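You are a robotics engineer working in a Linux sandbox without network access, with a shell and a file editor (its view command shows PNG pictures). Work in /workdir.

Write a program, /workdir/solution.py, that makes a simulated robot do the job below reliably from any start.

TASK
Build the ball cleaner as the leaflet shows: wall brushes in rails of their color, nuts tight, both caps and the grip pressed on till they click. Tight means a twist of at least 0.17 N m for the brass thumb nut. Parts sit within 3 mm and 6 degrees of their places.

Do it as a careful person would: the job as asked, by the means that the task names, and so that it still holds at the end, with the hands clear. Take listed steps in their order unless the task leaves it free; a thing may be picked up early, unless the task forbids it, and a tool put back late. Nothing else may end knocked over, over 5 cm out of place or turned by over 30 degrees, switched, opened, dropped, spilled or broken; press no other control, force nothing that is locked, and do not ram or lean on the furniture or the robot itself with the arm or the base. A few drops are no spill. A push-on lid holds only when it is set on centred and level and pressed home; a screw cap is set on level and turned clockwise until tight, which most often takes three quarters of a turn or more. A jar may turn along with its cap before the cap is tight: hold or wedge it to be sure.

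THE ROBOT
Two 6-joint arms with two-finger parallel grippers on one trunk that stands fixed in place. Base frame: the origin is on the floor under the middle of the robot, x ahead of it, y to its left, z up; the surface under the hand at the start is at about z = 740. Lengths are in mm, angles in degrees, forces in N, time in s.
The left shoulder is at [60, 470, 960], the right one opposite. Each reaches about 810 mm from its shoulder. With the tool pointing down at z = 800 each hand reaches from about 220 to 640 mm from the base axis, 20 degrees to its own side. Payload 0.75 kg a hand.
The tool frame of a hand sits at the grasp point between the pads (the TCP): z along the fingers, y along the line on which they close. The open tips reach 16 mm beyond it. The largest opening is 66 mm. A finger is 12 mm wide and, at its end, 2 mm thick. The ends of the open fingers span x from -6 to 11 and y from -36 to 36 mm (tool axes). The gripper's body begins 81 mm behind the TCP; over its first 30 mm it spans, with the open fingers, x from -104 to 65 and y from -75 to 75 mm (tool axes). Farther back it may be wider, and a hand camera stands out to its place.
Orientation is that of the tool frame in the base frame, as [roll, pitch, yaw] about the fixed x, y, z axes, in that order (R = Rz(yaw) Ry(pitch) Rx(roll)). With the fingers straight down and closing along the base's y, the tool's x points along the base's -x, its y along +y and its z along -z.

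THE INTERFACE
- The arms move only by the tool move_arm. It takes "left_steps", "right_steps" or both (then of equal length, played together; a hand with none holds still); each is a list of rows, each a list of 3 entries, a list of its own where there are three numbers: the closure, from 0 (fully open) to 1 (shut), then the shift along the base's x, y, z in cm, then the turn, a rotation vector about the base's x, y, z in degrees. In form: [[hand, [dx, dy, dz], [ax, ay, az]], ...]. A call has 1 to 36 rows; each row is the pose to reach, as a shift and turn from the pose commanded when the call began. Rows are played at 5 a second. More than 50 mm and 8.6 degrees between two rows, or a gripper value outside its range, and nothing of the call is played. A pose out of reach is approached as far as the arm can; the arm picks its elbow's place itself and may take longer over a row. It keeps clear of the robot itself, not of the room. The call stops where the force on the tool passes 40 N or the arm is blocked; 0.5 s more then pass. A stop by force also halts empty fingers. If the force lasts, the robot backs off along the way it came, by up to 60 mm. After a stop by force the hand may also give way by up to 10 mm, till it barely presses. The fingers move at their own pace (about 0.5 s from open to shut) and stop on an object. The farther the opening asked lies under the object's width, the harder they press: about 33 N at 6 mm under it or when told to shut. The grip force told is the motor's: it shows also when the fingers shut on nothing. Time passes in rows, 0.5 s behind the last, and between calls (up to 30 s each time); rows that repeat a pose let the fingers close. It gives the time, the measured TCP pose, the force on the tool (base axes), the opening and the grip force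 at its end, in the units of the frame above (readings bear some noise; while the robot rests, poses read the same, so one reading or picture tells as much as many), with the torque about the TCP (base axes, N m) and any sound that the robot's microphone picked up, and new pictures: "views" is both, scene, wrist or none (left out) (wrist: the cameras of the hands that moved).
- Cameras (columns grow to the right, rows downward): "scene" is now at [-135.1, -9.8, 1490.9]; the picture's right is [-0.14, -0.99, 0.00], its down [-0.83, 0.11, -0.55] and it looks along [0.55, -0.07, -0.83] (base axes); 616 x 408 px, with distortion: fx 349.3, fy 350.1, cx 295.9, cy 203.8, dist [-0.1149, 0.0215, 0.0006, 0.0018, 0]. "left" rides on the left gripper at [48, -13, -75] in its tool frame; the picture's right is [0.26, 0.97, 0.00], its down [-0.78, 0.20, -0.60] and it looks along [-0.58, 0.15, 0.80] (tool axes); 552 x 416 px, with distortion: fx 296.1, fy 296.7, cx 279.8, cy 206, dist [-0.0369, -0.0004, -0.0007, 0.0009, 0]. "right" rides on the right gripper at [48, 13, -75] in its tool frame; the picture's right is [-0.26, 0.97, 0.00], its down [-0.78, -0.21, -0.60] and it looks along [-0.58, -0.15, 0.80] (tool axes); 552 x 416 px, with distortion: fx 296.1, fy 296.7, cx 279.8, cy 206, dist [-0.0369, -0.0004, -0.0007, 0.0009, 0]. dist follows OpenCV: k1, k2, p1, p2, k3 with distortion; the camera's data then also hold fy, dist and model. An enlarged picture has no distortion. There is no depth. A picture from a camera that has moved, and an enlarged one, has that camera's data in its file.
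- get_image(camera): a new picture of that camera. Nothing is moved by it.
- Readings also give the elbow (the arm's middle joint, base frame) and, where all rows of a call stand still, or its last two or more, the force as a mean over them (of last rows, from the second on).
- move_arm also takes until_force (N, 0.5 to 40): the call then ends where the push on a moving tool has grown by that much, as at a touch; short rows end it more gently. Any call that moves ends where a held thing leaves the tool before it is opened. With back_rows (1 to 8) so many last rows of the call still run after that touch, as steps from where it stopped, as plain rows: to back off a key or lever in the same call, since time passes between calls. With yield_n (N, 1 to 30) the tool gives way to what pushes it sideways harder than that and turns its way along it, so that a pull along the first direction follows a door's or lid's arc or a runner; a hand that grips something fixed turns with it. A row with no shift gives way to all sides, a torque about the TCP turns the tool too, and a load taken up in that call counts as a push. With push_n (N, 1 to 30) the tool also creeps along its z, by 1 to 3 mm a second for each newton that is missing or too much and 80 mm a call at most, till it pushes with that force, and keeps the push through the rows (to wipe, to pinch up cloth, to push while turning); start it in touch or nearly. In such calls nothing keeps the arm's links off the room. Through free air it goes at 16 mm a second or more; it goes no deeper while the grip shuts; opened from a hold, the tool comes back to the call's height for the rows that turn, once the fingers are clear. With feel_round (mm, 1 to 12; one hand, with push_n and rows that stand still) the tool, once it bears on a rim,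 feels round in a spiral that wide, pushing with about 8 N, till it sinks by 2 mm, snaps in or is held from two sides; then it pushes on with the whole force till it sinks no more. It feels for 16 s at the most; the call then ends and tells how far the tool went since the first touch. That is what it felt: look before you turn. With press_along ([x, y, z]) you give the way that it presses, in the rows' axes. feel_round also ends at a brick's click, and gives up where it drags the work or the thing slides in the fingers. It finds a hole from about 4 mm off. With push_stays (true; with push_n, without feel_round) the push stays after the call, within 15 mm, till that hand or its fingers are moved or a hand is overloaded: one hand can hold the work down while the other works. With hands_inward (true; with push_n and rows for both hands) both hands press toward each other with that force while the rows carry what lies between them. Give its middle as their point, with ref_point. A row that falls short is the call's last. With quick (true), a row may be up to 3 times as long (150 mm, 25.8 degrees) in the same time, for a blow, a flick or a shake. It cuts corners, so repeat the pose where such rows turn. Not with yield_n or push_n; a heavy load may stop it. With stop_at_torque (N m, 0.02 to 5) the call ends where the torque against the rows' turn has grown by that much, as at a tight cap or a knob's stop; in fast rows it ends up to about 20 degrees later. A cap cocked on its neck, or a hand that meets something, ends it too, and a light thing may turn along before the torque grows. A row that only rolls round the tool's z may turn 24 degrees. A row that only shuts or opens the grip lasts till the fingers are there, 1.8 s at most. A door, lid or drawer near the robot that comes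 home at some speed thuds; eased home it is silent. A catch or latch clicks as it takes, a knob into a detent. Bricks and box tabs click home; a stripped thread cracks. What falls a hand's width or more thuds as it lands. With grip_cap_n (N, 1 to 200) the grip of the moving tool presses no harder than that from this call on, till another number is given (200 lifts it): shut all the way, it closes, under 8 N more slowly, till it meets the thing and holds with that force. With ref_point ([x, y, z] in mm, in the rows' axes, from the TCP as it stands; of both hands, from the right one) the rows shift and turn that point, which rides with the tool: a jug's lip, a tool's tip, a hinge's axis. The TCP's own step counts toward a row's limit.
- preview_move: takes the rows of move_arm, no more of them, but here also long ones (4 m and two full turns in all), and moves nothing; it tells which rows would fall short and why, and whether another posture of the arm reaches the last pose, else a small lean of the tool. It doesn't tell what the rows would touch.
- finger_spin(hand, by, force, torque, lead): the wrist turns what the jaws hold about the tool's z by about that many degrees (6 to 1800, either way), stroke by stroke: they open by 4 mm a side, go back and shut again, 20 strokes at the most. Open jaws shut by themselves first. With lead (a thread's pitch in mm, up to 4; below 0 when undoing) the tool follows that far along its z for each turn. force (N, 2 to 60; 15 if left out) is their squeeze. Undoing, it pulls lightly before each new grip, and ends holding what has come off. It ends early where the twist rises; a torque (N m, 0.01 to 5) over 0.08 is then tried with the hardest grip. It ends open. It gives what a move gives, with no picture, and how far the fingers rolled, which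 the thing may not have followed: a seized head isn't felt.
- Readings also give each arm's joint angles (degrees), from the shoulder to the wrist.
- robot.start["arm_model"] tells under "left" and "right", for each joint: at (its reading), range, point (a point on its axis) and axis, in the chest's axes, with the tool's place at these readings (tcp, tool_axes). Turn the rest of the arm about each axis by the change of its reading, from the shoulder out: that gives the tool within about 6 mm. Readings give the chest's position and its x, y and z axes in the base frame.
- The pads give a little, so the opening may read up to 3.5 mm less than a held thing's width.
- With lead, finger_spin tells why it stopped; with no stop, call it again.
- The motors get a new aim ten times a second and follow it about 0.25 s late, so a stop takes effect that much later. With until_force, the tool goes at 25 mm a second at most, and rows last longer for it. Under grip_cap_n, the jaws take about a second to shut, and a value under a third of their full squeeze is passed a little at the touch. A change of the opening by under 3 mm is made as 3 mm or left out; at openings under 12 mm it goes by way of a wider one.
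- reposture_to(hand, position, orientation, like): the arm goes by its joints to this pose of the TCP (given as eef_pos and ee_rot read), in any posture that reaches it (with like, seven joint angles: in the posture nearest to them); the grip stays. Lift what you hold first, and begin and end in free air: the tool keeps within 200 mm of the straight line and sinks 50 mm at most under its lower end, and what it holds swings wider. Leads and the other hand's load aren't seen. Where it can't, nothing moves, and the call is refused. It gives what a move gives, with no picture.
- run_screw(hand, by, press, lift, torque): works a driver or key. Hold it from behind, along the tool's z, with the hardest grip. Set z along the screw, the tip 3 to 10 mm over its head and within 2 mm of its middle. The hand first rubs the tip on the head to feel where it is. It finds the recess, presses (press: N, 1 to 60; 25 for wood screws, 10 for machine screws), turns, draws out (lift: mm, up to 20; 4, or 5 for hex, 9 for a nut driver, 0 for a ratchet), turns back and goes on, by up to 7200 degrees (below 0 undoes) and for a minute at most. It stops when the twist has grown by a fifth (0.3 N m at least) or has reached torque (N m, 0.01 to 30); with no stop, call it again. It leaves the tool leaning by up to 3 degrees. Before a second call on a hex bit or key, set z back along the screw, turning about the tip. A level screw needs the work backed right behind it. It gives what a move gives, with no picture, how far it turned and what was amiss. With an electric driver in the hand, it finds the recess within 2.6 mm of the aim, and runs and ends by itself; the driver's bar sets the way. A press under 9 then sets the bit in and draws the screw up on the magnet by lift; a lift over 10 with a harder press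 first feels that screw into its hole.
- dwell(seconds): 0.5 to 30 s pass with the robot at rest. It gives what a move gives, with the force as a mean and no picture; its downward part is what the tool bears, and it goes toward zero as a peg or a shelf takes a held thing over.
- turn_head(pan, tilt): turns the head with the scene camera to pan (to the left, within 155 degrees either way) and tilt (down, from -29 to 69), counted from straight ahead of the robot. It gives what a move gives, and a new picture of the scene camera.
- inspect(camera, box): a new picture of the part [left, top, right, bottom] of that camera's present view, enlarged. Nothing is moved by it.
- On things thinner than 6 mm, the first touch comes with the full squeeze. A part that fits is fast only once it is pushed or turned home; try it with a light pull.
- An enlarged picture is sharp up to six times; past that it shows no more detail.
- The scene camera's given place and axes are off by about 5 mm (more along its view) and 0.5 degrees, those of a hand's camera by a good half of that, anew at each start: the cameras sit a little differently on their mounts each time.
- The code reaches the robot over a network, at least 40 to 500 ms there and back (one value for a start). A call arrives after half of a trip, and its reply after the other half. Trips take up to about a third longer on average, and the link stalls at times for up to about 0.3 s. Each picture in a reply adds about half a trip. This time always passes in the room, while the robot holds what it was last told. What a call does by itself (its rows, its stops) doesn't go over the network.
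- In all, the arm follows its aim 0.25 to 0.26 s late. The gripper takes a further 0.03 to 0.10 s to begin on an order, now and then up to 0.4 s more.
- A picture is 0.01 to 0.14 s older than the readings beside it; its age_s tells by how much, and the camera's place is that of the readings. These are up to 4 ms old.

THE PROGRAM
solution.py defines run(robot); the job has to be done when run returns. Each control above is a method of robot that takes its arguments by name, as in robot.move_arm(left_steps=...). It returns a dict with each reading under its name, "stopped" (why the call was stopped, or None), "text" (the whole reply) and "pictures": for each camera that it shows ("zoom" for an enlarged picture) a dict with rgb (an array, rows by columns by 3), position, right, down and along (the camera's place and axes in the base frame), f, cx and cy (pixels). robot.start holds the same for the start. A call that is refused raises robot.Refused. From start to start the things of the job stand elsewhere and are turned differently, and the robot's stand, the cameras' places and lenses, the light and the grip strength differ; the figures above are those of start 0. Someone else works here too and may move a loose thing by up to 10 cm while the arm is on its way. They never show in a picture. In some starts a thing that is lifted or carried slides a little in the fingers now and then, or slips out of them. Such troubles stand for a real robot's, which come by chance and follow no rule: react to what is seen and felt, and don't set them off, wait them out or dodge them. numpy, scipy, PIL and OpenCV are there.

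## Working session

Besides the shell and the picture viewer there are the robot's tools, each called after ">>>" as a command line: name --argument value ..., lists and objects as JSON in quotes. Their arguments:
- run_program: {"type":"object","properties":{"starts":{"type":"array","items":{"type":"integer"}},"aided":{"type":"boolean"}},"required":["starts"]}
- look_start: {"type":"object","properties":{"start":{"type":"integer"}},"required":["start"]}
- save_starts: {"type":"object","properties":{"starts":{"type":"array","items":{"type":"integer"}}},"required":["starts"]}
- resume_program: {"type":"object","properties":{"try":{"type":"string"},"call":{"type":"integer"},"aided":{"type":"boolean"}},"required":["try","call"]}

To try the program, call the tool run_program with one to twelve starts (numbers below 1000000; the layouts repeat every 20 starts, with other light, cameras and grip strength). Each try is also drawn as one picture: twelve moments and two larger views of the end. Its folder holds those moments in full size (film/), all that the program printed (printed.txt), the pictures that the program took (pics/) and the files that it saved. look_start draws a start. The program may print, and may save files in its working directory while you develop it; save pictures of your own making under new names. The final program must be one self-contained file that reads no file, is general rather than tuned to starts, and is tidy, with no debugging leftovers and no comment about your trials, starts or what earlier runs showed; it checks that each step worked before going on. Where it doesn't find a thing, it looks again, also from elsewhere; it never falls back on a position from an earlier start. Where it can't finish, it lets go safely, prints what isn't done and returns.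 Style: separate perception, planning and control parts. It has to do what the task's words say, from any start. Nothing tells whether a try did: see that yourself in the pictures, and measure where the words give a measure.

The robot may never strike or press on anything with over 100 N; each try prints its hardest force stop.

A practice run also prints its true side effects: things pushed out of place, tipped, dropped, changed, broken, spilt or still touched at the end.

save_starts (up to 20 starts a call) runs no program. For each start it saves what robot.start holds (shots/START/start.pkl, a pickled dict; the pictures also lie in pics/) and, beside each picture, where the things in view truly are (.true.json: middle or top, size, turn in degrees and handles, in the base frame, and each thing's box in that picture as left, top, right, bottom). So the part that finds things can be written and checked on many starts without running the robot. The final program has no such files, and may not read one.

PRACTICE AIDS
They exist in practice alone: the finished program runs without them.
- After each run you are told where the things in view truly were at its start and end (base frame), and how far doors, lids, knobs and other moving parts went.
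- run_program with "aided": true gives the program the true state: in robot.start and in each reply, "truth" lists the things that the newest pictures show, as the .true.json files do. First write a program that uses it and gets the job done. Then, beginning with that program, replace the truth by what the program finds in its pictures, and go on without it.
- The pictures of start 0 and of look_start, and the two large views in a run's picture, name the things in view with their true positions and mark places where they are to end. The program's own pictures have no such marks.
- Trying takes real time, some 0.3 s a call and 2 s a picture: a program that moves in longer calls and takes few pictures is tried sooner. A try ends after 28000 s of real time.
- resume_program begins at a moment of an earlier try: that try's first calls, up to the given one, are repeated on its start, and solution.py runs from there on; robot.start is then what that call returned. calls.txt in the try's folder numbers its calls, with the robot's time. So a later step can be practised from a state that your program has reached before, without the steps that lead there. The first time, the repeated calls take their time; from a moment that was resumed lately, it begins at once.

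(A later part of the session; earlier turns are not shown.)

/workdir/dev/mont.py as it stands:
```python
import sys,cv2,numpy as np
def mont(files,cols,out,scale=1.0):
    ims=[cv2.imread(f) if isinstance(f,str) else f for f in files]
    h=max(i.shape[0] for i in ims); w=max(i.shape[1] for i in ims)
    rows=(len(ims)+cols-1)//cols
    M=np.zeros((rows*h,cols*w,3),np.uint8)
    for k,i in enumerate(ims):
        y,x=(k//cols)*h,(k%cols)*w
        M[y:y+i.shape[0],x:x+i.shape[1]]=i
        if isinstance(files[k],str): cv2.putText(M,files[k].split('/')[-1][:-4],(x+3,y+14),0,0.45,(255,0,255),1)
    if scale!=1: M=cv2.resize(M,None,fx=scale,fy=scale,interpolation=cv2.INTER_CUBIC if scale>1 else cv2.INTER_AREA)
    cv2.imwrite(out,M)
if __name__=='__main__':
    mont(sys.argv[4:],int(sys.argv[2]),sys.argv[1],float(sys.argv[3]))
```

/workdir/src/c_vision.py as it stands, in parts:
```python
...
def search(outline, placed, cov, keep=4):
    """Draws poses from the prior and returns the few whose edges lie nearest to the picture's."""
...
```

```bash
cd /workdir; ls runs; ls runs/009_start2 | head -100 | tr '\n' ' '; echo; awk '/=====/{c++} c>=2 && c<=2' runs/009_start0/say.txt | cut -c1-230
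```

```text
002_start0
003_start0
004_start0
005_start0
006_start0
006_start1
007_start0
007_start1
007_start2
007_start3
007_start4
007_start5
007_start6
007_start7
008_start0
008_start2
009_start0
009_start2
calls.txt ck_blue_wall_brush.pkl ck_drag.pkl ck_floor_brush.pkl ck_red_wall_brush.pkl ck_rotor.pkl film film.png log.pkl o_000_left.jpg o_000_right.jpg o_002_scene.jpg o_003_scene.jpg o_004_scene.jpg o_005_scene.jpg o_007_left.jpg o_009_left.jpg o_017_left.jpg o_019_left.jpg o_021_left.jpg o_025_left.jpg o_027_left.jpg o_030_left.jpg o_036_left.jpg o_039_left.jpg o_041_left.jpg o_043_left.jpg o_048_left.jpg o_051_left.jpg o_053_left.jpg o_056_left.jpg o_059_left.jpg o_062_left.jpg o_064_left.jpg o_068_left.jpg o_070_left.jpg o_075_left.jpg o_081_left.jpg o_084_left.jpg o_086_left.jpg o_088_left.jpg o_092_left.jpg o_094_left.jpg o_097_left.jpg o_099_left.jpg o_102_left.jpg o_104_left.jpg o_107_left.jpg o_111_left.jpg o_113_left.jpg o_117_left.jpg o_124_left.jpg o_127_left.jpg o_129_left.jpg o_131_left.jpg o_135_left.jpg o_137_left.jpg o_139_left.jpg o_143_left.jpg o_146_left.jpg o_148_scene.jpg pics printed.txt say.txt solution.py 
[45 90.4] ===== red wall brush
[46 94.1] move l dq [-19.  -19.5  34.9 -17.3 -28.7 -55. ] err [-0.16 -0.14 -0.52  0.74  0.13 -0.81] mm [ 1.7 -1.9  3.4] F [-0.5 -0.7  2.2]
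[47 94.1]   fit left board+ share 0.76 n 575 twist [-1.   0.4  0.6  0.1  0.1 -0.3] sd [0.1 0.1 0.2 0.1 0.1 0.1] 
[47 94.1]   fit left red wall brush share 0.87 n 88 twist [-0.6  0.   0.9 -0.2  0.1 -0.3] sd [0.2 0.1 0.3 0.1 0.1 0.3] 
[48 96.3] move l dq [ 0.   2.4  1.9 -1.6 -4.   1.5] err [ 0.   -0.02  0.27 -0.37 -0.25  0.26] mm [-0.1  0.9 -0.8] F [ 1.3 -1.8  1.8]
[49 96.3]   fit left board+ share 0.77 n 477 twist [-0.2 -0.   0.4  0.   0.   0.1] sd [0.1 0.1 0.2 0.1 0.1 0.1] 
[49 96.3]   fit left red wall brush share 0.81 n 89 twist [-0.4 -0.2  0.5 -0.1  0.  -0.1] sd [0.2 0.1 0.2 0.1 0.1 0.2] 
[50 98.4] move l dq [-0.   1.8  0.3 -0.4 -2.1  0.7] err [ 0.02 -0.17  0.09 -0.28  0.16  0.38] mm [-0.1  0.8  1. ] F [ 1.4 -1.   2.8]
[51 100.0] grip left 0 -> 38.8 32.8 [-1.3 -0.4  2.8]
[52 101.7] move l dq [-0.  -2.4 -0.8  1.1  3.1 -1.5] err [-0.    0.23 -0.24  0.63  0.54 -0.76] mm [-1.4 -0.1 -1.4] F [ 0.6 -1.1 -4.4]
[53 101.7]   fit left red wall brush share 0.91 n 73 twist [ 0.5 -0.7  0.9 -0.6 -1.5  0. ] sd [0.1 0.1 0.2 0.2 0.2 0.3] 
[53 101.7] in hand [ 0.92 -0.64  0.27 -0.62 -1.43  0.  ]
[55 111.5] move l dq [  19.9   14.4  -37.8   23.3   50.2 -208.1] err [ 0.19  0.45 -1.07 -0.14  1.05  0.07] mm [-0.7 -0.9  1.6] F [ 0.5 -1.   1.9]
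[56 111.5]   fit left tub+ share 0.80 n 250 twist [-1.6  0.4 -0.6  0.1  0.2  0. ] sd [0.2 0.1 0.2 0.2 0.1 0.1] 
[56 111.5]   fit left red wall brush share 0.97 n 73 twist [-0.4 -0.1  0.4 -0.1  0.  -0.1] sd [0.1 0.1 0.2 0.1 0.2 0.2] 
[57 113.6] move l dq [-0.2  0.4  2.7  0.3 -3.3 -0.1] err [-0.12 -0.09  0.18  0.15 -0.13 -0.11] mm [ 0.3  0.4 -0. ] F [-0.1 -0.3  2.5]
[58 113.6]   fit left tub+ share 0.78 n 267 twist [-0.1 -0.1 -0.2 -0.1  0.  -0. ] sd [0.1 0.1 0.1 0.2 0.1 0.1] 
[58 113.6]   fit left red wall brush share 0.95 n 73 twist [-0.3 -0.1  0.3 -0.   0.1  0. ] sd [0.1 0.1 0.2 0.1 0.1 0.2] 
[59 115.4] move l dq [ 0.1  0.1 -0.  -0.1 -0.1  0. ] err [-0.03  0.14  0.12  0.05 -0.07  0.12] mm [-0.2  0.5 -1.7] F [-3.2  7.5 -1. ]
[60 116.7] move l dq [ 0.  -0.1 -0.1 -0.1  0.1 -0.1] err [-0.04  0.08  0.05 -0.2   0.06  0.03] mm [ 0.6  1.  -0.9] F [ 1.1 -2.5 -4.1]
[61 117.9] move l dq [ 0.  -0.1 -0.   0.2 -0.1 -0. ] err [-0.01 -0.   -0.06  0.26  0.05  0.07] mm [-0.6 -0.5  0.4] F [ 0.2 -1.1 -3.3]
[62 119.1] move l dq [ 0.   0.   0.1 -0.3 -0.  -0.1] err [ 0.01 -0.02  0.3  -0.13 -0.34 -0.13] mm [ 0.2  0.4 -1.5] F [ 1.3 -2.4  0. ]
[63 122.2] move l dq [-0.   3.2  2.8  0.2 -5.9 -0.6] err [-0.59 -2.28 -1.44  0.07  0.82  0.4 ] mm [ 8.9 -5.6 26.4] F [ 1.6 -0.9 22.3] CONTACT
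[63 122.2] height 32.45890365873129 [-13.45   0.57  32.46   1.15   2.62   0.91]
[64 131.1]    >> move_arm stopped in row 3 (left hand): it sank and bears again, or is held from two sides; the commanded pose is now the measured one the left tool went since the first touch: [-4.6, 4.2, -9.0] | stopped in row 3 
[64 131.1] felt [-3.59 -0.12 23.46  0.98 -0.03 -1.74] [ 0.6 -1.9  1.5] [-0.16  0.33  0.3   0.29  0.19 -0.29]
[65 131.1]   fit left tub+ share 0.80 n 220 twist [-0.1 -0.3 -0.1 -0.2  0.   0. ] sd [0.1 0.1 0.1 0.1 0.1 0.1] 
[65 131.1]   fit left red wall brush share 0.39 n 75 twist [-0.1  0.2 -1.1 -0.2 -0.5  0.1] sd [0.2 0.1 0.2 0.1 0.2 0.2] 
[65 131.1] seen [-3.55 -0.31 23.41  0.8  -0.26 -1.66]
[66 133.3] grip left 46.8 -> 46.7 0.0 [ 0.1 -2.2 -0.3]
[67 135.0] move l dq [-0.  -1.9 -2.3  0.   4.2  0.5] err [-0.04  0.07 -0.31 -0.25 -0.11  0.44] mm [ 1.9 -0.8  0.5] F [ 0.7 -1.3 -4. ]
[68 135.0]   fit left tub+ share 0.77 n 336 twist [ 0.1  0.3 -1.   0.1  0.  -0. ] sd [0.2 0.1 0.2 0.1 0.1 0.1] 
[68 135.0]   fit left red wall brush share 0.87 n 53 twist [ 0.9  0.1  0.4  0.2 -1.6  0. ] sd [0.3 0.4 0.4 0.4 0.2 0.4] 
[68 135.0] released [ 0.63  0.08  0.65  0.21 -1.52  0.04]
[68 135.0] CHECKPOINT red_wall_brush call 68
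```

```bash
cd /workdir; awk '/=====/{c++} c>=5' runs/009_start2/say.txt | cut -c1-230
```

```text
[102 159.6] ===== blue wall brush
[103 163.5] move l dq [-30.4   7.3  -8.2 -15.5  -9.5  18.4] err [-0.13 -0.41 -0.1  -0.64 -0.19  0.17] mm [3.  1.7 6.3] F [ 1.3 -0.9  2.3]
[104 163.5]   fit left board+ share 0.81 n 101 twist [-0.4 -0.4  0.3 -0.1  0.  -0.1] sd [0.2 0.1 0.3 0.1 0.1 0.1] 
[104 163.5]   fit left blue wall brush share 0.95 n 62 twist [-0.3 -0.   0.3 -0.   0.  -1.7] sd [0.2 0.1 0.2 0.1 0.2 0.3] 
[105 165.4] move l dq [-0.2  1.8  2.3  0.4 -3.8 -0.7] err [ 0.16 -0.    0.11  0.76  0.2  -0.37] mm [-2.7 -2.4 -1.7] F [-2.4 -0.2  1.4]
[106 166.4] move l dq [-0.2  0.  -0.1 -0.8 -0.2  0.4] err [ 0.19  0.01  0.13 -0.62 -0.13  0.4 ] mm [-0.3 -0.8 -0.2] F [-4.1  2.  -0.6]
[107 166.4]   fit left board+ share 0.79 n 123 twist [ 0.4  0.2  0.3  0.2  0.  -0.1] sd [0.2 0.2 0.3 0.1 0.1 0.1] 
[107 166.4]   fit left blue wall brush share 0.79 n 89 twist [-0.4 -0.1  0.3 -0.1  0.1 -0.3] sd [0.2 0.1 0.1 0.1 0.1 0.2] 
[108 167.9] move l dq [-0.3  1.2  0.8  0.2 -2.   0.2] err [ 0.02 -0.14 -0.07  0.    0.06  0.19] mm [ 0.4 -0.4  2. ] F [ 2.  -1.8  3. ]
[109 169.7] grip left 0 -> 39.0 22.0 [ 0.4 -0.8  4.4]
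[110 171.1] move l dq [ 0.  -1.9 -0.7  1.   2.4 -1.4] err [-0.02  0.48  0.29 -0.13 -0.01 -0.23] mm [-1.8  1.7 -7.3] F [-0.7 -0.6 -4.5]
[111 171.1]   fit left blue wall brush share 0.87 n 75 twist [ 1.4  0.3  0.3  0.4 -1.7  0.3] sd [0.2 0.1 0.1 0.2 0.2 0.4] 
[111 171.1] in hand [ 1.38  0.35  0.35  0.38 -1.63  0.27]
[112 175.3] move l dq [35.2 -5.2 -2.7 -5.  48.5 76.2] err [ 0.29 -0.2  -0.6  -0.26  0.58  0.15] mm [-1.2 -1.8  5.4] F [ 0.4 -1.   2.7]
[113 175.3]   fit left tub+ share 0.66 n 207 twist [ 0.6  0.7 -1.1  0.2 -0.1  0.2] sd [0.2 0.2 0.2 0.1 0.2 0.1] 
[113 175.3]   fit left blue wall brush share 0.95 n 75 twist [-0.3 -0.  -0.   0.   0.2 -0.3] sd [0.1 0.1 0.1 0.1 0.2 0.3] 
[114 177.0] move l dq [-0.2  1.5  1.5  0.  -2.   1.4] err [-0.23 -0.32  0.71  0.01 -0.58 -0.16] mm [ 1.5  1.7 -0.7] F [ 0.6 -2.5  2. ]
[115 178.1] move l dq [ 0.2  0.3 -0.7 -0.   0.6  0.2] err [-0.13  0.29 -0.11 -0.05  0.52  0.03] mm [ 0.3  2.3 -1.6] F [-4.4 11.6 -0.3]
[116 179.3] move l dq [ 0.1 -0.3  0.1  0.1 -0.5 -0. ] err [ 0.06  0.19 -0.22 -0.06 -0.11  0.1 ] mm [ 0.1 -1.2 -0.8] F [  5.6 -11.4  -1.6]
[117 179.3]   fit left tub+ share 0.72 n 225 twist [-0.  -0.3  0.2 -0.1  0.   0.1] sd [0.1 0.2 0.2 0.1 0.1 0.1] 
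[117 179.3]   fit left blue wall brush share 0.88 n 75 twist [-0.1  0.   0.1  0.1 -0.1  0.1] sd [0.1 0.1 0.1 0.1 0.2 0.2] 
[118 180.5] move l dq [-0.1 -0.3  0.5  0.2 -0.2  0. ] err [ 0.06 -0.08  0.    0.12 -0.06 -0.08] mm [-0.7 -0.7  0.4] F [  4.6 -12.4  -0.5]
[119 181.6] move l dq [-0.1  0.1 -0.  -0.1  0.1  0.1] err [-0.11 -0.14  0.21 -0.01  0.37  0.19] mm [-0.   2.3  0.7] F [-4.3  7.2  0.1]
[120 182.6] move l dq [ 0.1  0.1 -0.2  0.  -0.4 -0.2] err [-0.07  0.    0.21 -0.16 -0.22  0.1 ] mm [ 1.   0.7 -0.9] F [-4.2 11.4 -0.2]
[121 183.6] move l dq [ 0.1 -0.  -0.2  0.2  0.2 -0.1] err [ 0.12  0.01  0.03 -0.12  0.03 -0.33] mm [-0.7 -0.3  0. ] F [-2.3  6.8 -1.8]
[122 186.4] move l dq [-0.1  3.3  2.6  0.1 -5.3  3.1] err [ 0.44 -3.32 -1.18 -1.72  1.84  0.12] mm [ 4.3 -5.7 39.3] F [-5.9  1.3 31.4] CONTACT
[122 186.4] height 45.40209876598226 [ -1.71 -10.86  45.4   -3.51  -0.3    0.05]
[123 203.2]    >> move_arm None the left tool went since the first touch: [-0.4, -0.3, 0.1]
[123 203.2] felt [-2.34 -7.95 44.9  -1.63 -0.3   0.99] [  6.5 -11.2   7.7] [ 0.31  1.66  1.54  0.35  0.26 -0.18]
[124 203.2]   fit left tub+ share 0.65 n 261 twist [-0.1 -0.5  0.  -0.2  0.1 -0. ] sd [0.1 0.1 0.1 0.1 0.1 0.1] 
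[124 203.2]   fit left blue wall brush share 0.60 n 75 twist [-0.2  0.1 -0.5  0.1 -0.1  0.1] sd [0.2 0.1 0.1 0.1 0.2 0.2] 
[124 203.2] seen [-2.18 -7.68 44.92 -1.56 -0.45  1.08]
[125 204.9] grip left 47.0 -> 47.0 0.0 [ 1.2 -2.5  1.2]
[126 206.3] move l dq [ 0.  -1.6 -2.7 -0.2  3.8 -2. ] err [-0.03 -0.33 -1.47  0.53  0.36 -0.08] mm [ 0.6 -4.6  8.9] F [ 0.2 -0.6 -3.2]
[127 206.3]   fit left tub+ share 0.67 n 283 twist [0.2 0.2 0.2 0.  0.  0. ] sd [0.2 0.2 0.2 0.1 0.2 0.1] 
[127 206.3]   fit left blue wall brush share 0.43 n 46 twist [-0.1 -0.  -2.4  0.4 -0.6  0.1] sd [0.5 0.5 0.6 0.5 0.6 0.5] 
[127 206.3] released [-0.12 -0.03 -2.26  0.37 -0.6   0.13]
[127 206.3] CHECKPOINT blue_wall_brush call 127
[127 206.3] ===== rotor
[128 209.8] move l dq [-43.2 -25.7  47.   27.4 -34.5 -97.2] err [-0.24  0.2  -0.52  0.99  0.73 -0.6 ] mm [-0.2 -1.3  1. ] F [ 0.3 -0.3  2.2]
[129 209.8]   fit left board+ share 0.72 n 578 twist [ 0.6 -0.9 -0.9 -0.2 -0.1 -0.3] sd [0.1 0.1 0.2 0.1 0.1 0.1] 
[129 209.8]   fit left rotor share 0.69 n 244 twist [ 0.2  0.  -0.2  0.  -0.2  0. ] sd [0.1 0.1 0.4 0.1 0.1 0.1] 
[130 211.5] move l dq [ 0.3  2.2  2.1 -1.3 -4.6  0.4] err [ 0.21 -0.11  0.11 -0.22 -0.13  0.41] mm [-0.4 -0.9  0.3] F [2.1 0.8 2.7]
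[131 211.5]   fit left board+ share 0.77 n 539 twist [-0.  -0.   0.3  0.1  0.   0. ] sd [0.1 0.1 0.2 0.1 0.1 0.1] 
[131 211.5]   fit left rotor share 0.75 n 239 twist [ 0.  -0.  -0.3 -0.   0.1  0. ] sd [0.1 0.1 0.3 0.1 0.1 0.1] 
[132 213.2] move l dq [-0.3  2.8  1.1  0.4 -3.9 -0.5] err [ 0.08 -0.14  0.09 -0.06 -0.16  0.18] mm [ 0.1 -0.5  0.7] F [ 1.9 -0.3  1.8]
[133 214.6] grip left 0 -> 10.9 21.6 [-3.  -0.1  2.2]
[134 216.0] move l dq [-0.  -2.6 -1.1 -0.   3.8  0. ] err [-0.04  0.11  0.21 -0.21  0.24  0.11] mm [-1.9  1.8 -1.7] F [-0.1  0.8 -3.9]
[135 216.0]   fit left rotor share 0.76 n 174 twist [-0.1  0.3 -0.6 -0.2 -0.1 -0. ] sd [0.1 0.1 0.3 0.1 0.1 0.1] 
[135 216.0] in hand [ 0.94 -1.57  0.4  -0.46 -0.25 -0.06]
[136 220.3] move l dq [ 38.3  18.  -40.6   0.3  22.4 -14.8] err [-0.04  0.08 -0.65  0.24  0.36 -0.26] mm [ 0.4 -1.5  2.6] F [ 1.8 -1.1  1.7]
[137 220.3]   fit left tub+ share 0.64 n 292 twist [-0.5 -0.  -0.  -0.   0.   0.1] sd [0.1 0.1 0.1 0.1 0.1 0.1] 
[137 220.3]   fit left rotor share 0.55 n 174 twist [ 0.1  0.7  0.4 -0.  -0.5 -1.9] sd [0.1 0.1 0.3 0.1 0.1 0.1] 
[138 221.8] move l dq [-0.   0.9  1.8  0.1 -2.4  1.6] err [ 0.04 -0.04  0.22 -0.08 -0.09  0.02] mm [-0.4  0.5 -0.7] F [ 1.8 -2.   1.7]
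[139 221.8]   fit left tub+ share 0.57 n 252 twist [-0.1  0.6 -0.1  0.1 -0.1 -0.1] sd [0.1 0.1 0.1 0.1 0.1 0.1] 
[139 221.8]   fit left rotor share 0.62 n 176 twist [ 0.2  0.1 -0.5 -0.1 -0.2 -1.3] sd [0.1 0.1 0.2 0.1 0.1 0.1] 
[140 223.1] move l dq [-0.   0.1 -0.2  0.1  0.1  0.6] err [ 0.02 -0.05  0.22 -0.05 -0.23 -0.04] mm [-0.   0.1 -0.6] F [-5.7  8.3 -0.5]
[141 224.9] move l dq [-0.   1.2  1.3  0.1 -2.4  0. ] err [ 0.03 -0.72 -0.07 -0.02 -0.39  0.05] mm [ 1.4 -2.8  7.2] F [ 1.2 -2.6  8.9] CONTACT
[141 224.9] height 3.142645738590204 [ 1.45 -4.28  3.14 -1.08 -0.46  0.01]
[142 241.7]    >> move_arm None the left tool went since the first touch: [1.6, -1.5, -3.0]
[142 241.7] felt [ 1.83 -4.17  0.08  0.4   0.42 -0.05] [-10.9  13.4   8.2] [-0.87  3.06  0.63  0.3  -0.13 -0.15]
[143 241.7]   fit left tub+ share 0.57 n 234 twist [ 0.2 -0.2 -0.  -0.  -0.   0.1] sd [0.1 0.1 0.1 0.1 0.1 0.1] 
[143 241.7]   fit left rotor share 0.27 n 175 twist [ 0.1 -0.4  0.1  0.   0.2 -0.1] sd [0.1 0.1 0.2 0.1 0.1 0.1] REJECTED
[143 241.7] seen [ 1.67 -4.04  0.09  0.43  0.45 -0.1 ]
[144 243.6] grip left 18.9 -> 18.9 0.1 [-5.9  8.4  1. ]
[145 245.4] move l dq [-0.  -2.1 -4.7 -0.   6.8  0.1] err [-0.01 -0.12 -2.92 -0.72  0.4   0.58] mm [ 7.6 -7.4 16.4] F [-0.3  0.1 -3.4]
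[146 245.4]   fit left tub+ share 0.59 n 449 twist [-0.1  0.4  0.3  0.1 -0.  -0. ] sd [0.1 0.1 0.2 0.1 0.1 0.1] 
[146 245.4]   fit left rotor share 0.41 n 202 twist [ 0.2 -1.6  0.5  1.4 -1.  -3.2] sd [0.2 0.2 1.  0.2 0.1 0.2] 
[146 245.4] released [ 0.13 -1.42  0.63  1.36 -0.94 -3.18]
[146 245.4] CHECKPOINT rotor call 146
[147 250.8] move l dq [-72.9 -55.6  70.7   0.  -13.6 -24.6] err [ 0.09 -0.74 -0.63  0.21 -0.02 -0.32] mm [ 3.3 -0.4  6.9] F [6.  1.2 1.5]
[148 250.8]   fit scene tub+ share 0.60 n 588 twist [-3.4 -0.3  1.9  0.   0.1 -0.1] sd [0.4 0.1 0.6 0.1 0.1 0.1] 
```

```bash
cd /workdir; python3 dev/mont.py /tmp/m1.jpg 2 0.8 runs/009_start0/o_058_left.jpg runs/009_start0/o_065_left.jpg runs/009_start2/o_117_left.jpg runs/009_start2/o_124_left.jpg
```

```text
(no output)
```

View /tmp/m1.jpg

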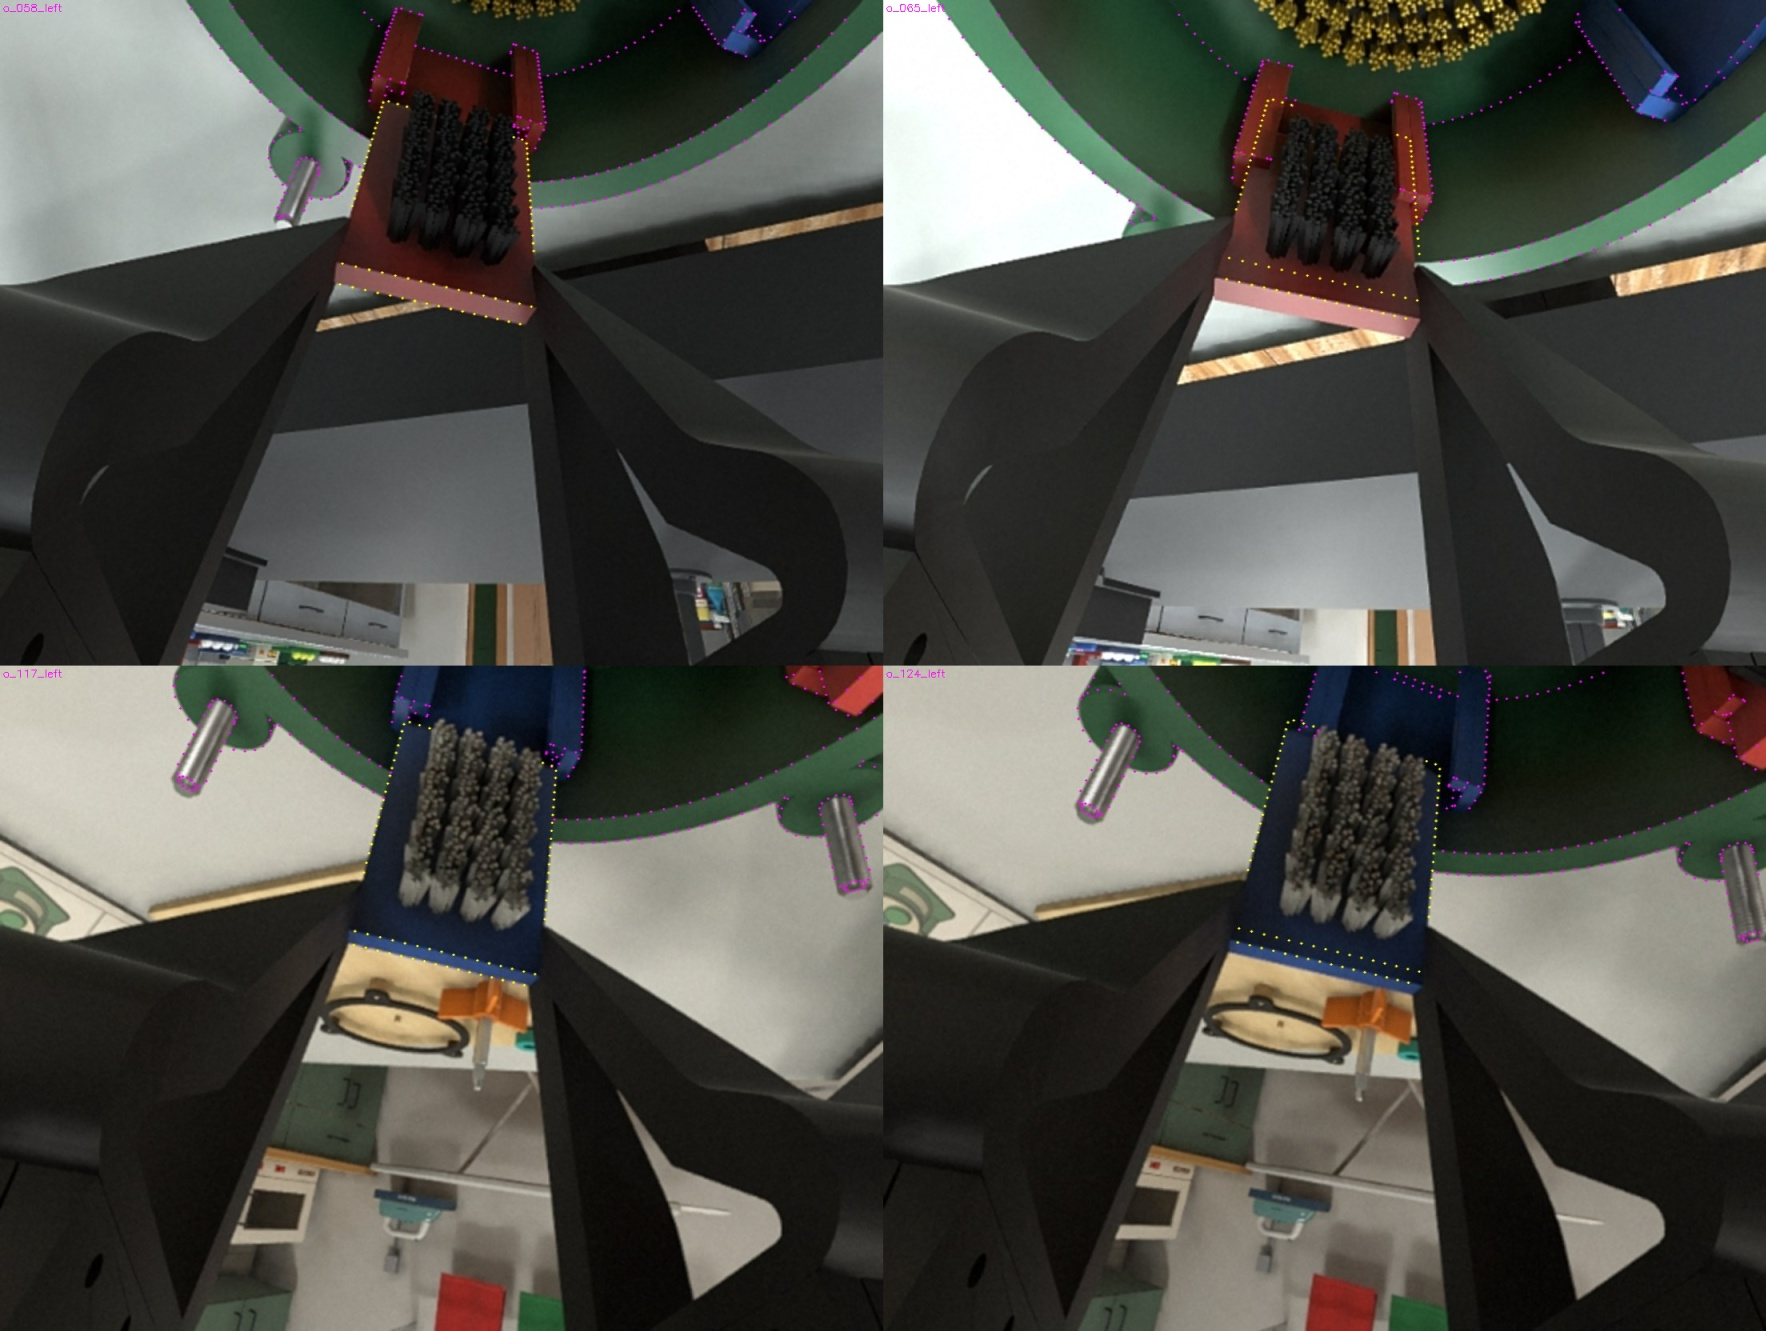

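```bash
cd /workdir; ls runs/009_start0/film; python3 -c "
from PIL import Image
im=Image.open('runs/009_start0/film.png'); print(im.size)"; ls runs/009_start0/pics | tr '\n' ' ' | cut -c1-1500
```

```text
00_0s.png
01_29s.png
02_46s.png
03_63s.png
04_79s.png
05_96s.png
06_114s.png
07_141s.png
08_167s.png
09_204s.png
10_246s.png
11_278s.png
(1280, 1000)
000_left.json 000_left.png 000_right.json 000_right.png 000_scene.json 000_scene.png 002_scene.json 002_scene.png 003_zoom.json 003_zoom.png 004_zoom.json 004_zoom.png 005_zoom.json 005_zoom.png 009_left.json 009_left.png 012_left.json 012_left.png 027_left.json 027_left.png 030_left.json 030_left.png 033_left.json 033_left.png 039_left.json 039_left.png 043_left.json 043_left.png 047_left.json 047_left.png 054_left.json 054_left.png 057_left.json 057_left.png 060_left.json 060_left.png 063_left.json 063_left.png 068_left.json 068_left.png 072_left.json 072_left.png 074_left.json 074_left.png 084_left.json 084_left.png 087_left.json 087_left.png 091_left.json 091_left.png 093_left.json 093_left.png 098_left.json 098_left.png 101_left.json 101_left.png 104_left.json 104_left.png 111_left.json 111_left.png 114_left.json 114_left.png 117_left.json 117_left.png 119_left.json 119_left.png 123_left.json 123_left.png 126_left.json 126_left.png 129_left.json 129_left.png 136_left.json 136_left.png 139_left.json 139_left.png 141_left.json 141_left.png 145_left.json 145_left.png 152_left.json 152_left.png 155_left.json 155_left.png 158_left.json 158_left.png 160_left.json 160_left.png 163_left.json 163_left.png 166_left.json 166_left.png 168_left.json 168_left.png 172_left.json 172_left.png 175_left.json 175_left.png 178_left.json 178_left.png 182_left.json 182_left.png 185_left.json 185_left.png 188_zoom.json 188_zoom.png 
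```

View /workdir/runs/009_start0/film.png

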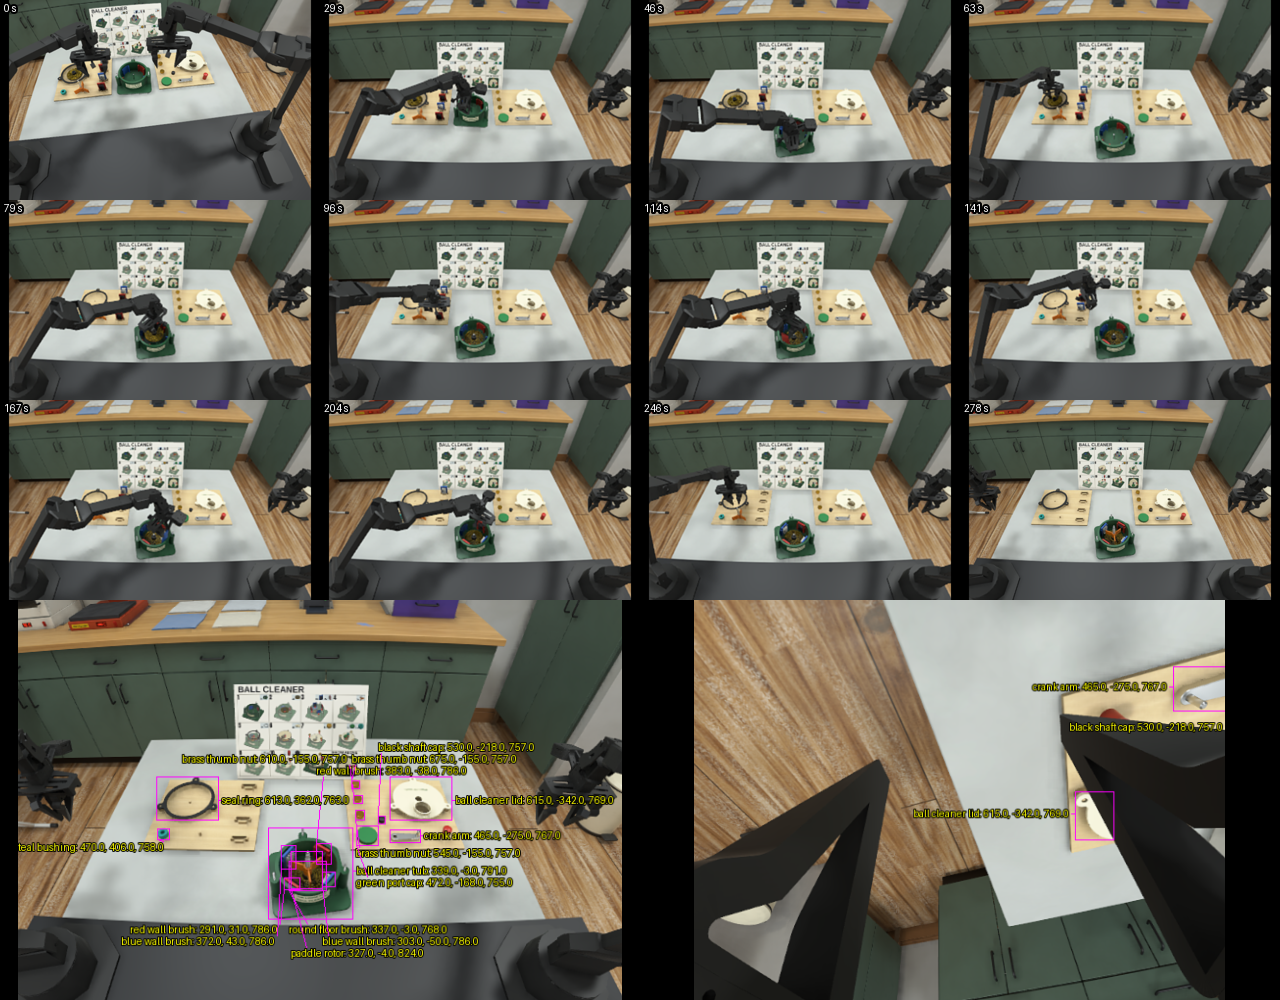

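```bash
cd /workdir; cat > dev/s1.py <<'EOF'
import re,sys,numpy as np,glob
np.set_printoptions(precision=2,suppress=True,linewidth=170)
for f in sys.argv[1:]:
    rows=[];last={}
    for l in open(f):
        m=re.search(r'move (\w) dq \[(.*?)\] err \[(.*?)\] mm \[(.*?)\] F \[(.*?)\](.*)',l)
        if not m: continue
        a=m[1];dq=np.array(m[2].split(),float);e=np.array(m[3].split(),float)
        got=dq+e
        if a in last and 'CONTACT' not in m[6] and np.abs(dq).max()<8: rows.append((dq,e,last[a].copy()))
        s=last.setdefault(a,np.zeros(6))
        if np.abs(dq).max()>=8 : s[:]=0; s[[1,2,4]]=[1,1,-1]
        elif 'CONTACT' in m[6]: s[:]=0
        else: s[:]=np.where(np.abs(got)>0.06,np.sign(got),s)
    dq,e,p=(np.array(c) for c in zip(*rows))
    print(f)
    for j in range(6):
        out=[]
        for name,sel in (('same',(np.sign(dq[:,j])==p[:,j])&(dq[:,j]!=0)),('rev',(np.sign(dq[:,j])==-p[:,j])&(dq[:,j]!=0)),('zero',dq[:,j]==0)):
            for big,s2 in (('s',np.abs(dq[:,j])<0.55),('B',np.abs(dq[:,j])>=0.55)):
                v=(e[:,j]*np.where(dq[:,j]==0,1,np.sign(dq[:,j])))[sel&s2]
                if len(v): out.append(f"{name}{big} n{len(v)} {v.mean():+.2f}±{v.std():.2f}")
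        print(' J',j,' | '.join(out))
EOF
python3 dev/s1.py runs/009_start0/say.txt runs/009_start2/say.txt; cat dev/k3.py | head -30; sed -n 1,60p dev/x2.py
```

```text
runs/009_start0/say.txt
 J 0 sames n2 -0.01±0.01 | revs n17 -0.04±0.07 | zeros n38 +0.00±0.06
 J 1 sames n9 +0.14±0.19 | sameB n19 +0.04±0.25 | revs n15 -0.08±0.12 | revB n9 -0.30±0.17 | zeros n8 +0.01±0.06
 J 2 sames n11 +0.21±0.29 | sameB n23 -0.00±0.39 | revs n11 +0.08±0.29 | revB n9 -0.13±0.21 | zeros n6 +0.06±0.14
 J 3 sames n4 +0.13±0.12 | sameB n2 +0.14±0.07 | revs n24 +0.09±0.15 | revB n3 +0.30±0.24 | zeros n15 -0.04±0.11
 J 4 sames n6 +0.11±0.31 | sameB n23 +0.02±0.33 | revs n15 +0.11±0.35 | revB n12 +0.21±0.31 | zeros n4 -0.04±0.22
 J 5 sames n8 +0.13±0.20 | sameB n2 +0.20±0.18 | revs n19 +0.10±0.16 | revB n5 +0.21±0.34 | zeros n12 +0.05±0.09
runs/009_start2/say.txt
 J 0 sames n2 +0.07±0.01 | revs n16 -0.04±0.08 | zeros n25 -0.01±0.04
 J 1 sames n4 +0.10±0.12 | sameB n21 +0.02±0.17 | revs n10 -0.03±0.11 | revB n6 -0.13±0.17 | zeros n9 -0.03±0.06
 J 2 sames n3 +0.16±0.31 | sameB n22 -0.03±0.32 | revs n16 +0.02±0.26 | revB n7 -0.19±0.25 | zeros n2 -0.01±0.21
 J 3 sames n7 +0.04±0.11 | sameB n3 -0.15±0.03 | revs n14 +0.05±0.12 | revB n3 +0.28±0.35 | zeros n9 -0.12±0.24
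 J 4 sames n4 +0.40±0.35 | sameB n22 -0.04±0.29 | revs n13 +0.17±0.28 | revB n9 +0.09±0.24 | zeros n2 -0.09±0.14
 J 5 sames n10 +0.14±0.22 | sameB n3 -0.09±0.34 | revs n15 +0.05±0.18 | revB n3 +0.18±0.36 | zeros n5 +0.01±0.09
__name__='x'; exec(open('dev/k1.py').read())
for run,side in(('008_start0','left'),('008_start0','right'),('008_start2','left'),('008_start2','right')):
    ch,T0,q0,S=series(run,side); S=[s for s in S if not(side=='left' and 14<=s['n']<=21)]
    Q=np.array([s['q'] for s in S]); W=np.array([s['w'] for s in S]); mv=np.diff(np.vstack([q0,Q]),axis=0)
    def tau(q,w,back):
        tool,points,axes=ch.links(q); return np.r_[np.cross(axes,apply(tool,(0,0,-back))-points)[:3]@w[:3]/1000,axes[3:]@w[3:]]
    small=np.abs(mv).max(1)<8
    for back in(0,100,200):
        T=np.array([tau(q,w,back) for q,w in zip(Q,W)])
        out=[]
        for j in range(6 if back==200 else 3):
            ok=small&(np.abs(mv[:,j])>.25); v=T[ok,j]*np.sign(mv[ok,j]); out.append(f'{v.mean():.2f}±{v.std():.2f}({ok.sum()})')
        print(run,side,back,*out)
    if run[-1]=='0' and side=='left':
        for s,t,m in list(zip(S,T,mv))[20:46]: print(s['n'],'moved',m.round(1),'tau',t.round(2))
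_follow = Body.follow
def follow(self, ways, speed=32, free=True, **o):
    q0 = {a: a.joints for a in ways}
    r = _follow(self, ways, speed, free, **o)
    for a, w in ways.items():
        say(f"move {a.side} dq {(w[-1]-q0[a]).round(1)} err {(a.joints - w[-1]).round(2)} mm {(a.tool.pose - a.tool_at(w[-1]))[:3,3].round(1)} F {a.force}")
    return r
Body.follow = follow
def main(robot):
    belief = Belief(); body = Body(robot, belief); scene = Scene(body, belief); sk = Skills(body, scene)
    for arm in body.arms: scene.calibrate(arm, Picture(robot.start['pictures'][arm.side]))
    sk.park(*body.arms)
    scene.turn_head(0, 46)
    say('missing', scene.survey())
    for t in scene.things: say(t.name, t.pose[:3, 3].round(1), round(yaw_of(t.pose), 1))
    tub = scene.named('tub')[0]; arm = body.left
    grasp = hand_pose((-74.5, 0, 68), -90, 15)
    arm.opening = 40
    sk.travel(arm, lifted(tub.pose @ grasp, 60)); sk.look(arm, tub)
    sk.settle(arm, lifted(tub.pose @ grasp, 25), 2); sk.look(arm, tub)
    sk.settle(arm, tub.pose @ grasp, 1.5)
    body.grip({arm: 0}); say('width', arm.width, arm.squeeze)
    goal = upright(330, -10, scene.table.pose[2, 3]) @ grasp
    body.follow({arm: arm.line(goal)}, 14, free=False)
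    for i in range(3):
        lag = arm.aim - arm.joints
        way = arm.paced(arm.line(goal), 10)
        r = body.play({arm: [q + lag for q in way]}); say('drag', (arm.tool.pose - goal)[:3, 3], arm.force, lag)
    body.play({arm: list(np.linspace(arm.aim, arm.joints, 4))}); say('relax', (arm.tool.pose - goal)[:3, 3], arm.force)
    body.grip({arm: 40})
    tub.put(scene.table, upright(*(arm.tool.pose @ inverse(grasp))[:2, 3], 0, 0), standing(10, 8))
    sk.settle(arm, lifted(arm.tool.pose, 40), 5); sk.look(arm, tub); say('tub', tub.pose[:3, 3], yaw_of(tub.pose))
    arm.opening = 66
    for arm in body.arms:
        s = arm.sign
        for (x, y, z, yaw, lean) in ((0,0,140,0,0),(0,0,140,0,25),(0,0,200,-60*s,0),(30,0,140,-60*s,20),(0,0,140,-130*s,0),(0,0,140,-200*s,0),(0,20*s,140,-200*s,20),(0,0,140,-100*s,0),(0,0,140,60*s,0),(0,30*s,140,60*s,20),(0,0,140,0,0),(0,0,100,0,0),(8,0,100,0,0),(0,0,100,0,0),(0,8,100,0,0),(0,0,100,0,0)):
            g = tub.pose @ hand_pose((x, y, z), yaw, lean)
            try:
                if z > 100: sk.travel(arm, g)
                else: sk.settle(arm, g, 0.5)
            except Halt as e: say(e); continue
            sk.look(arm, tub)
        say(arm.side, arm.linkage.errors.round(2), pose_twist(arm.tool.local))
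        sk.park(arm)
    scene.measure(scene.zoom(tub.corners), tub)
def run(robot): dev_run(robot, main)
```

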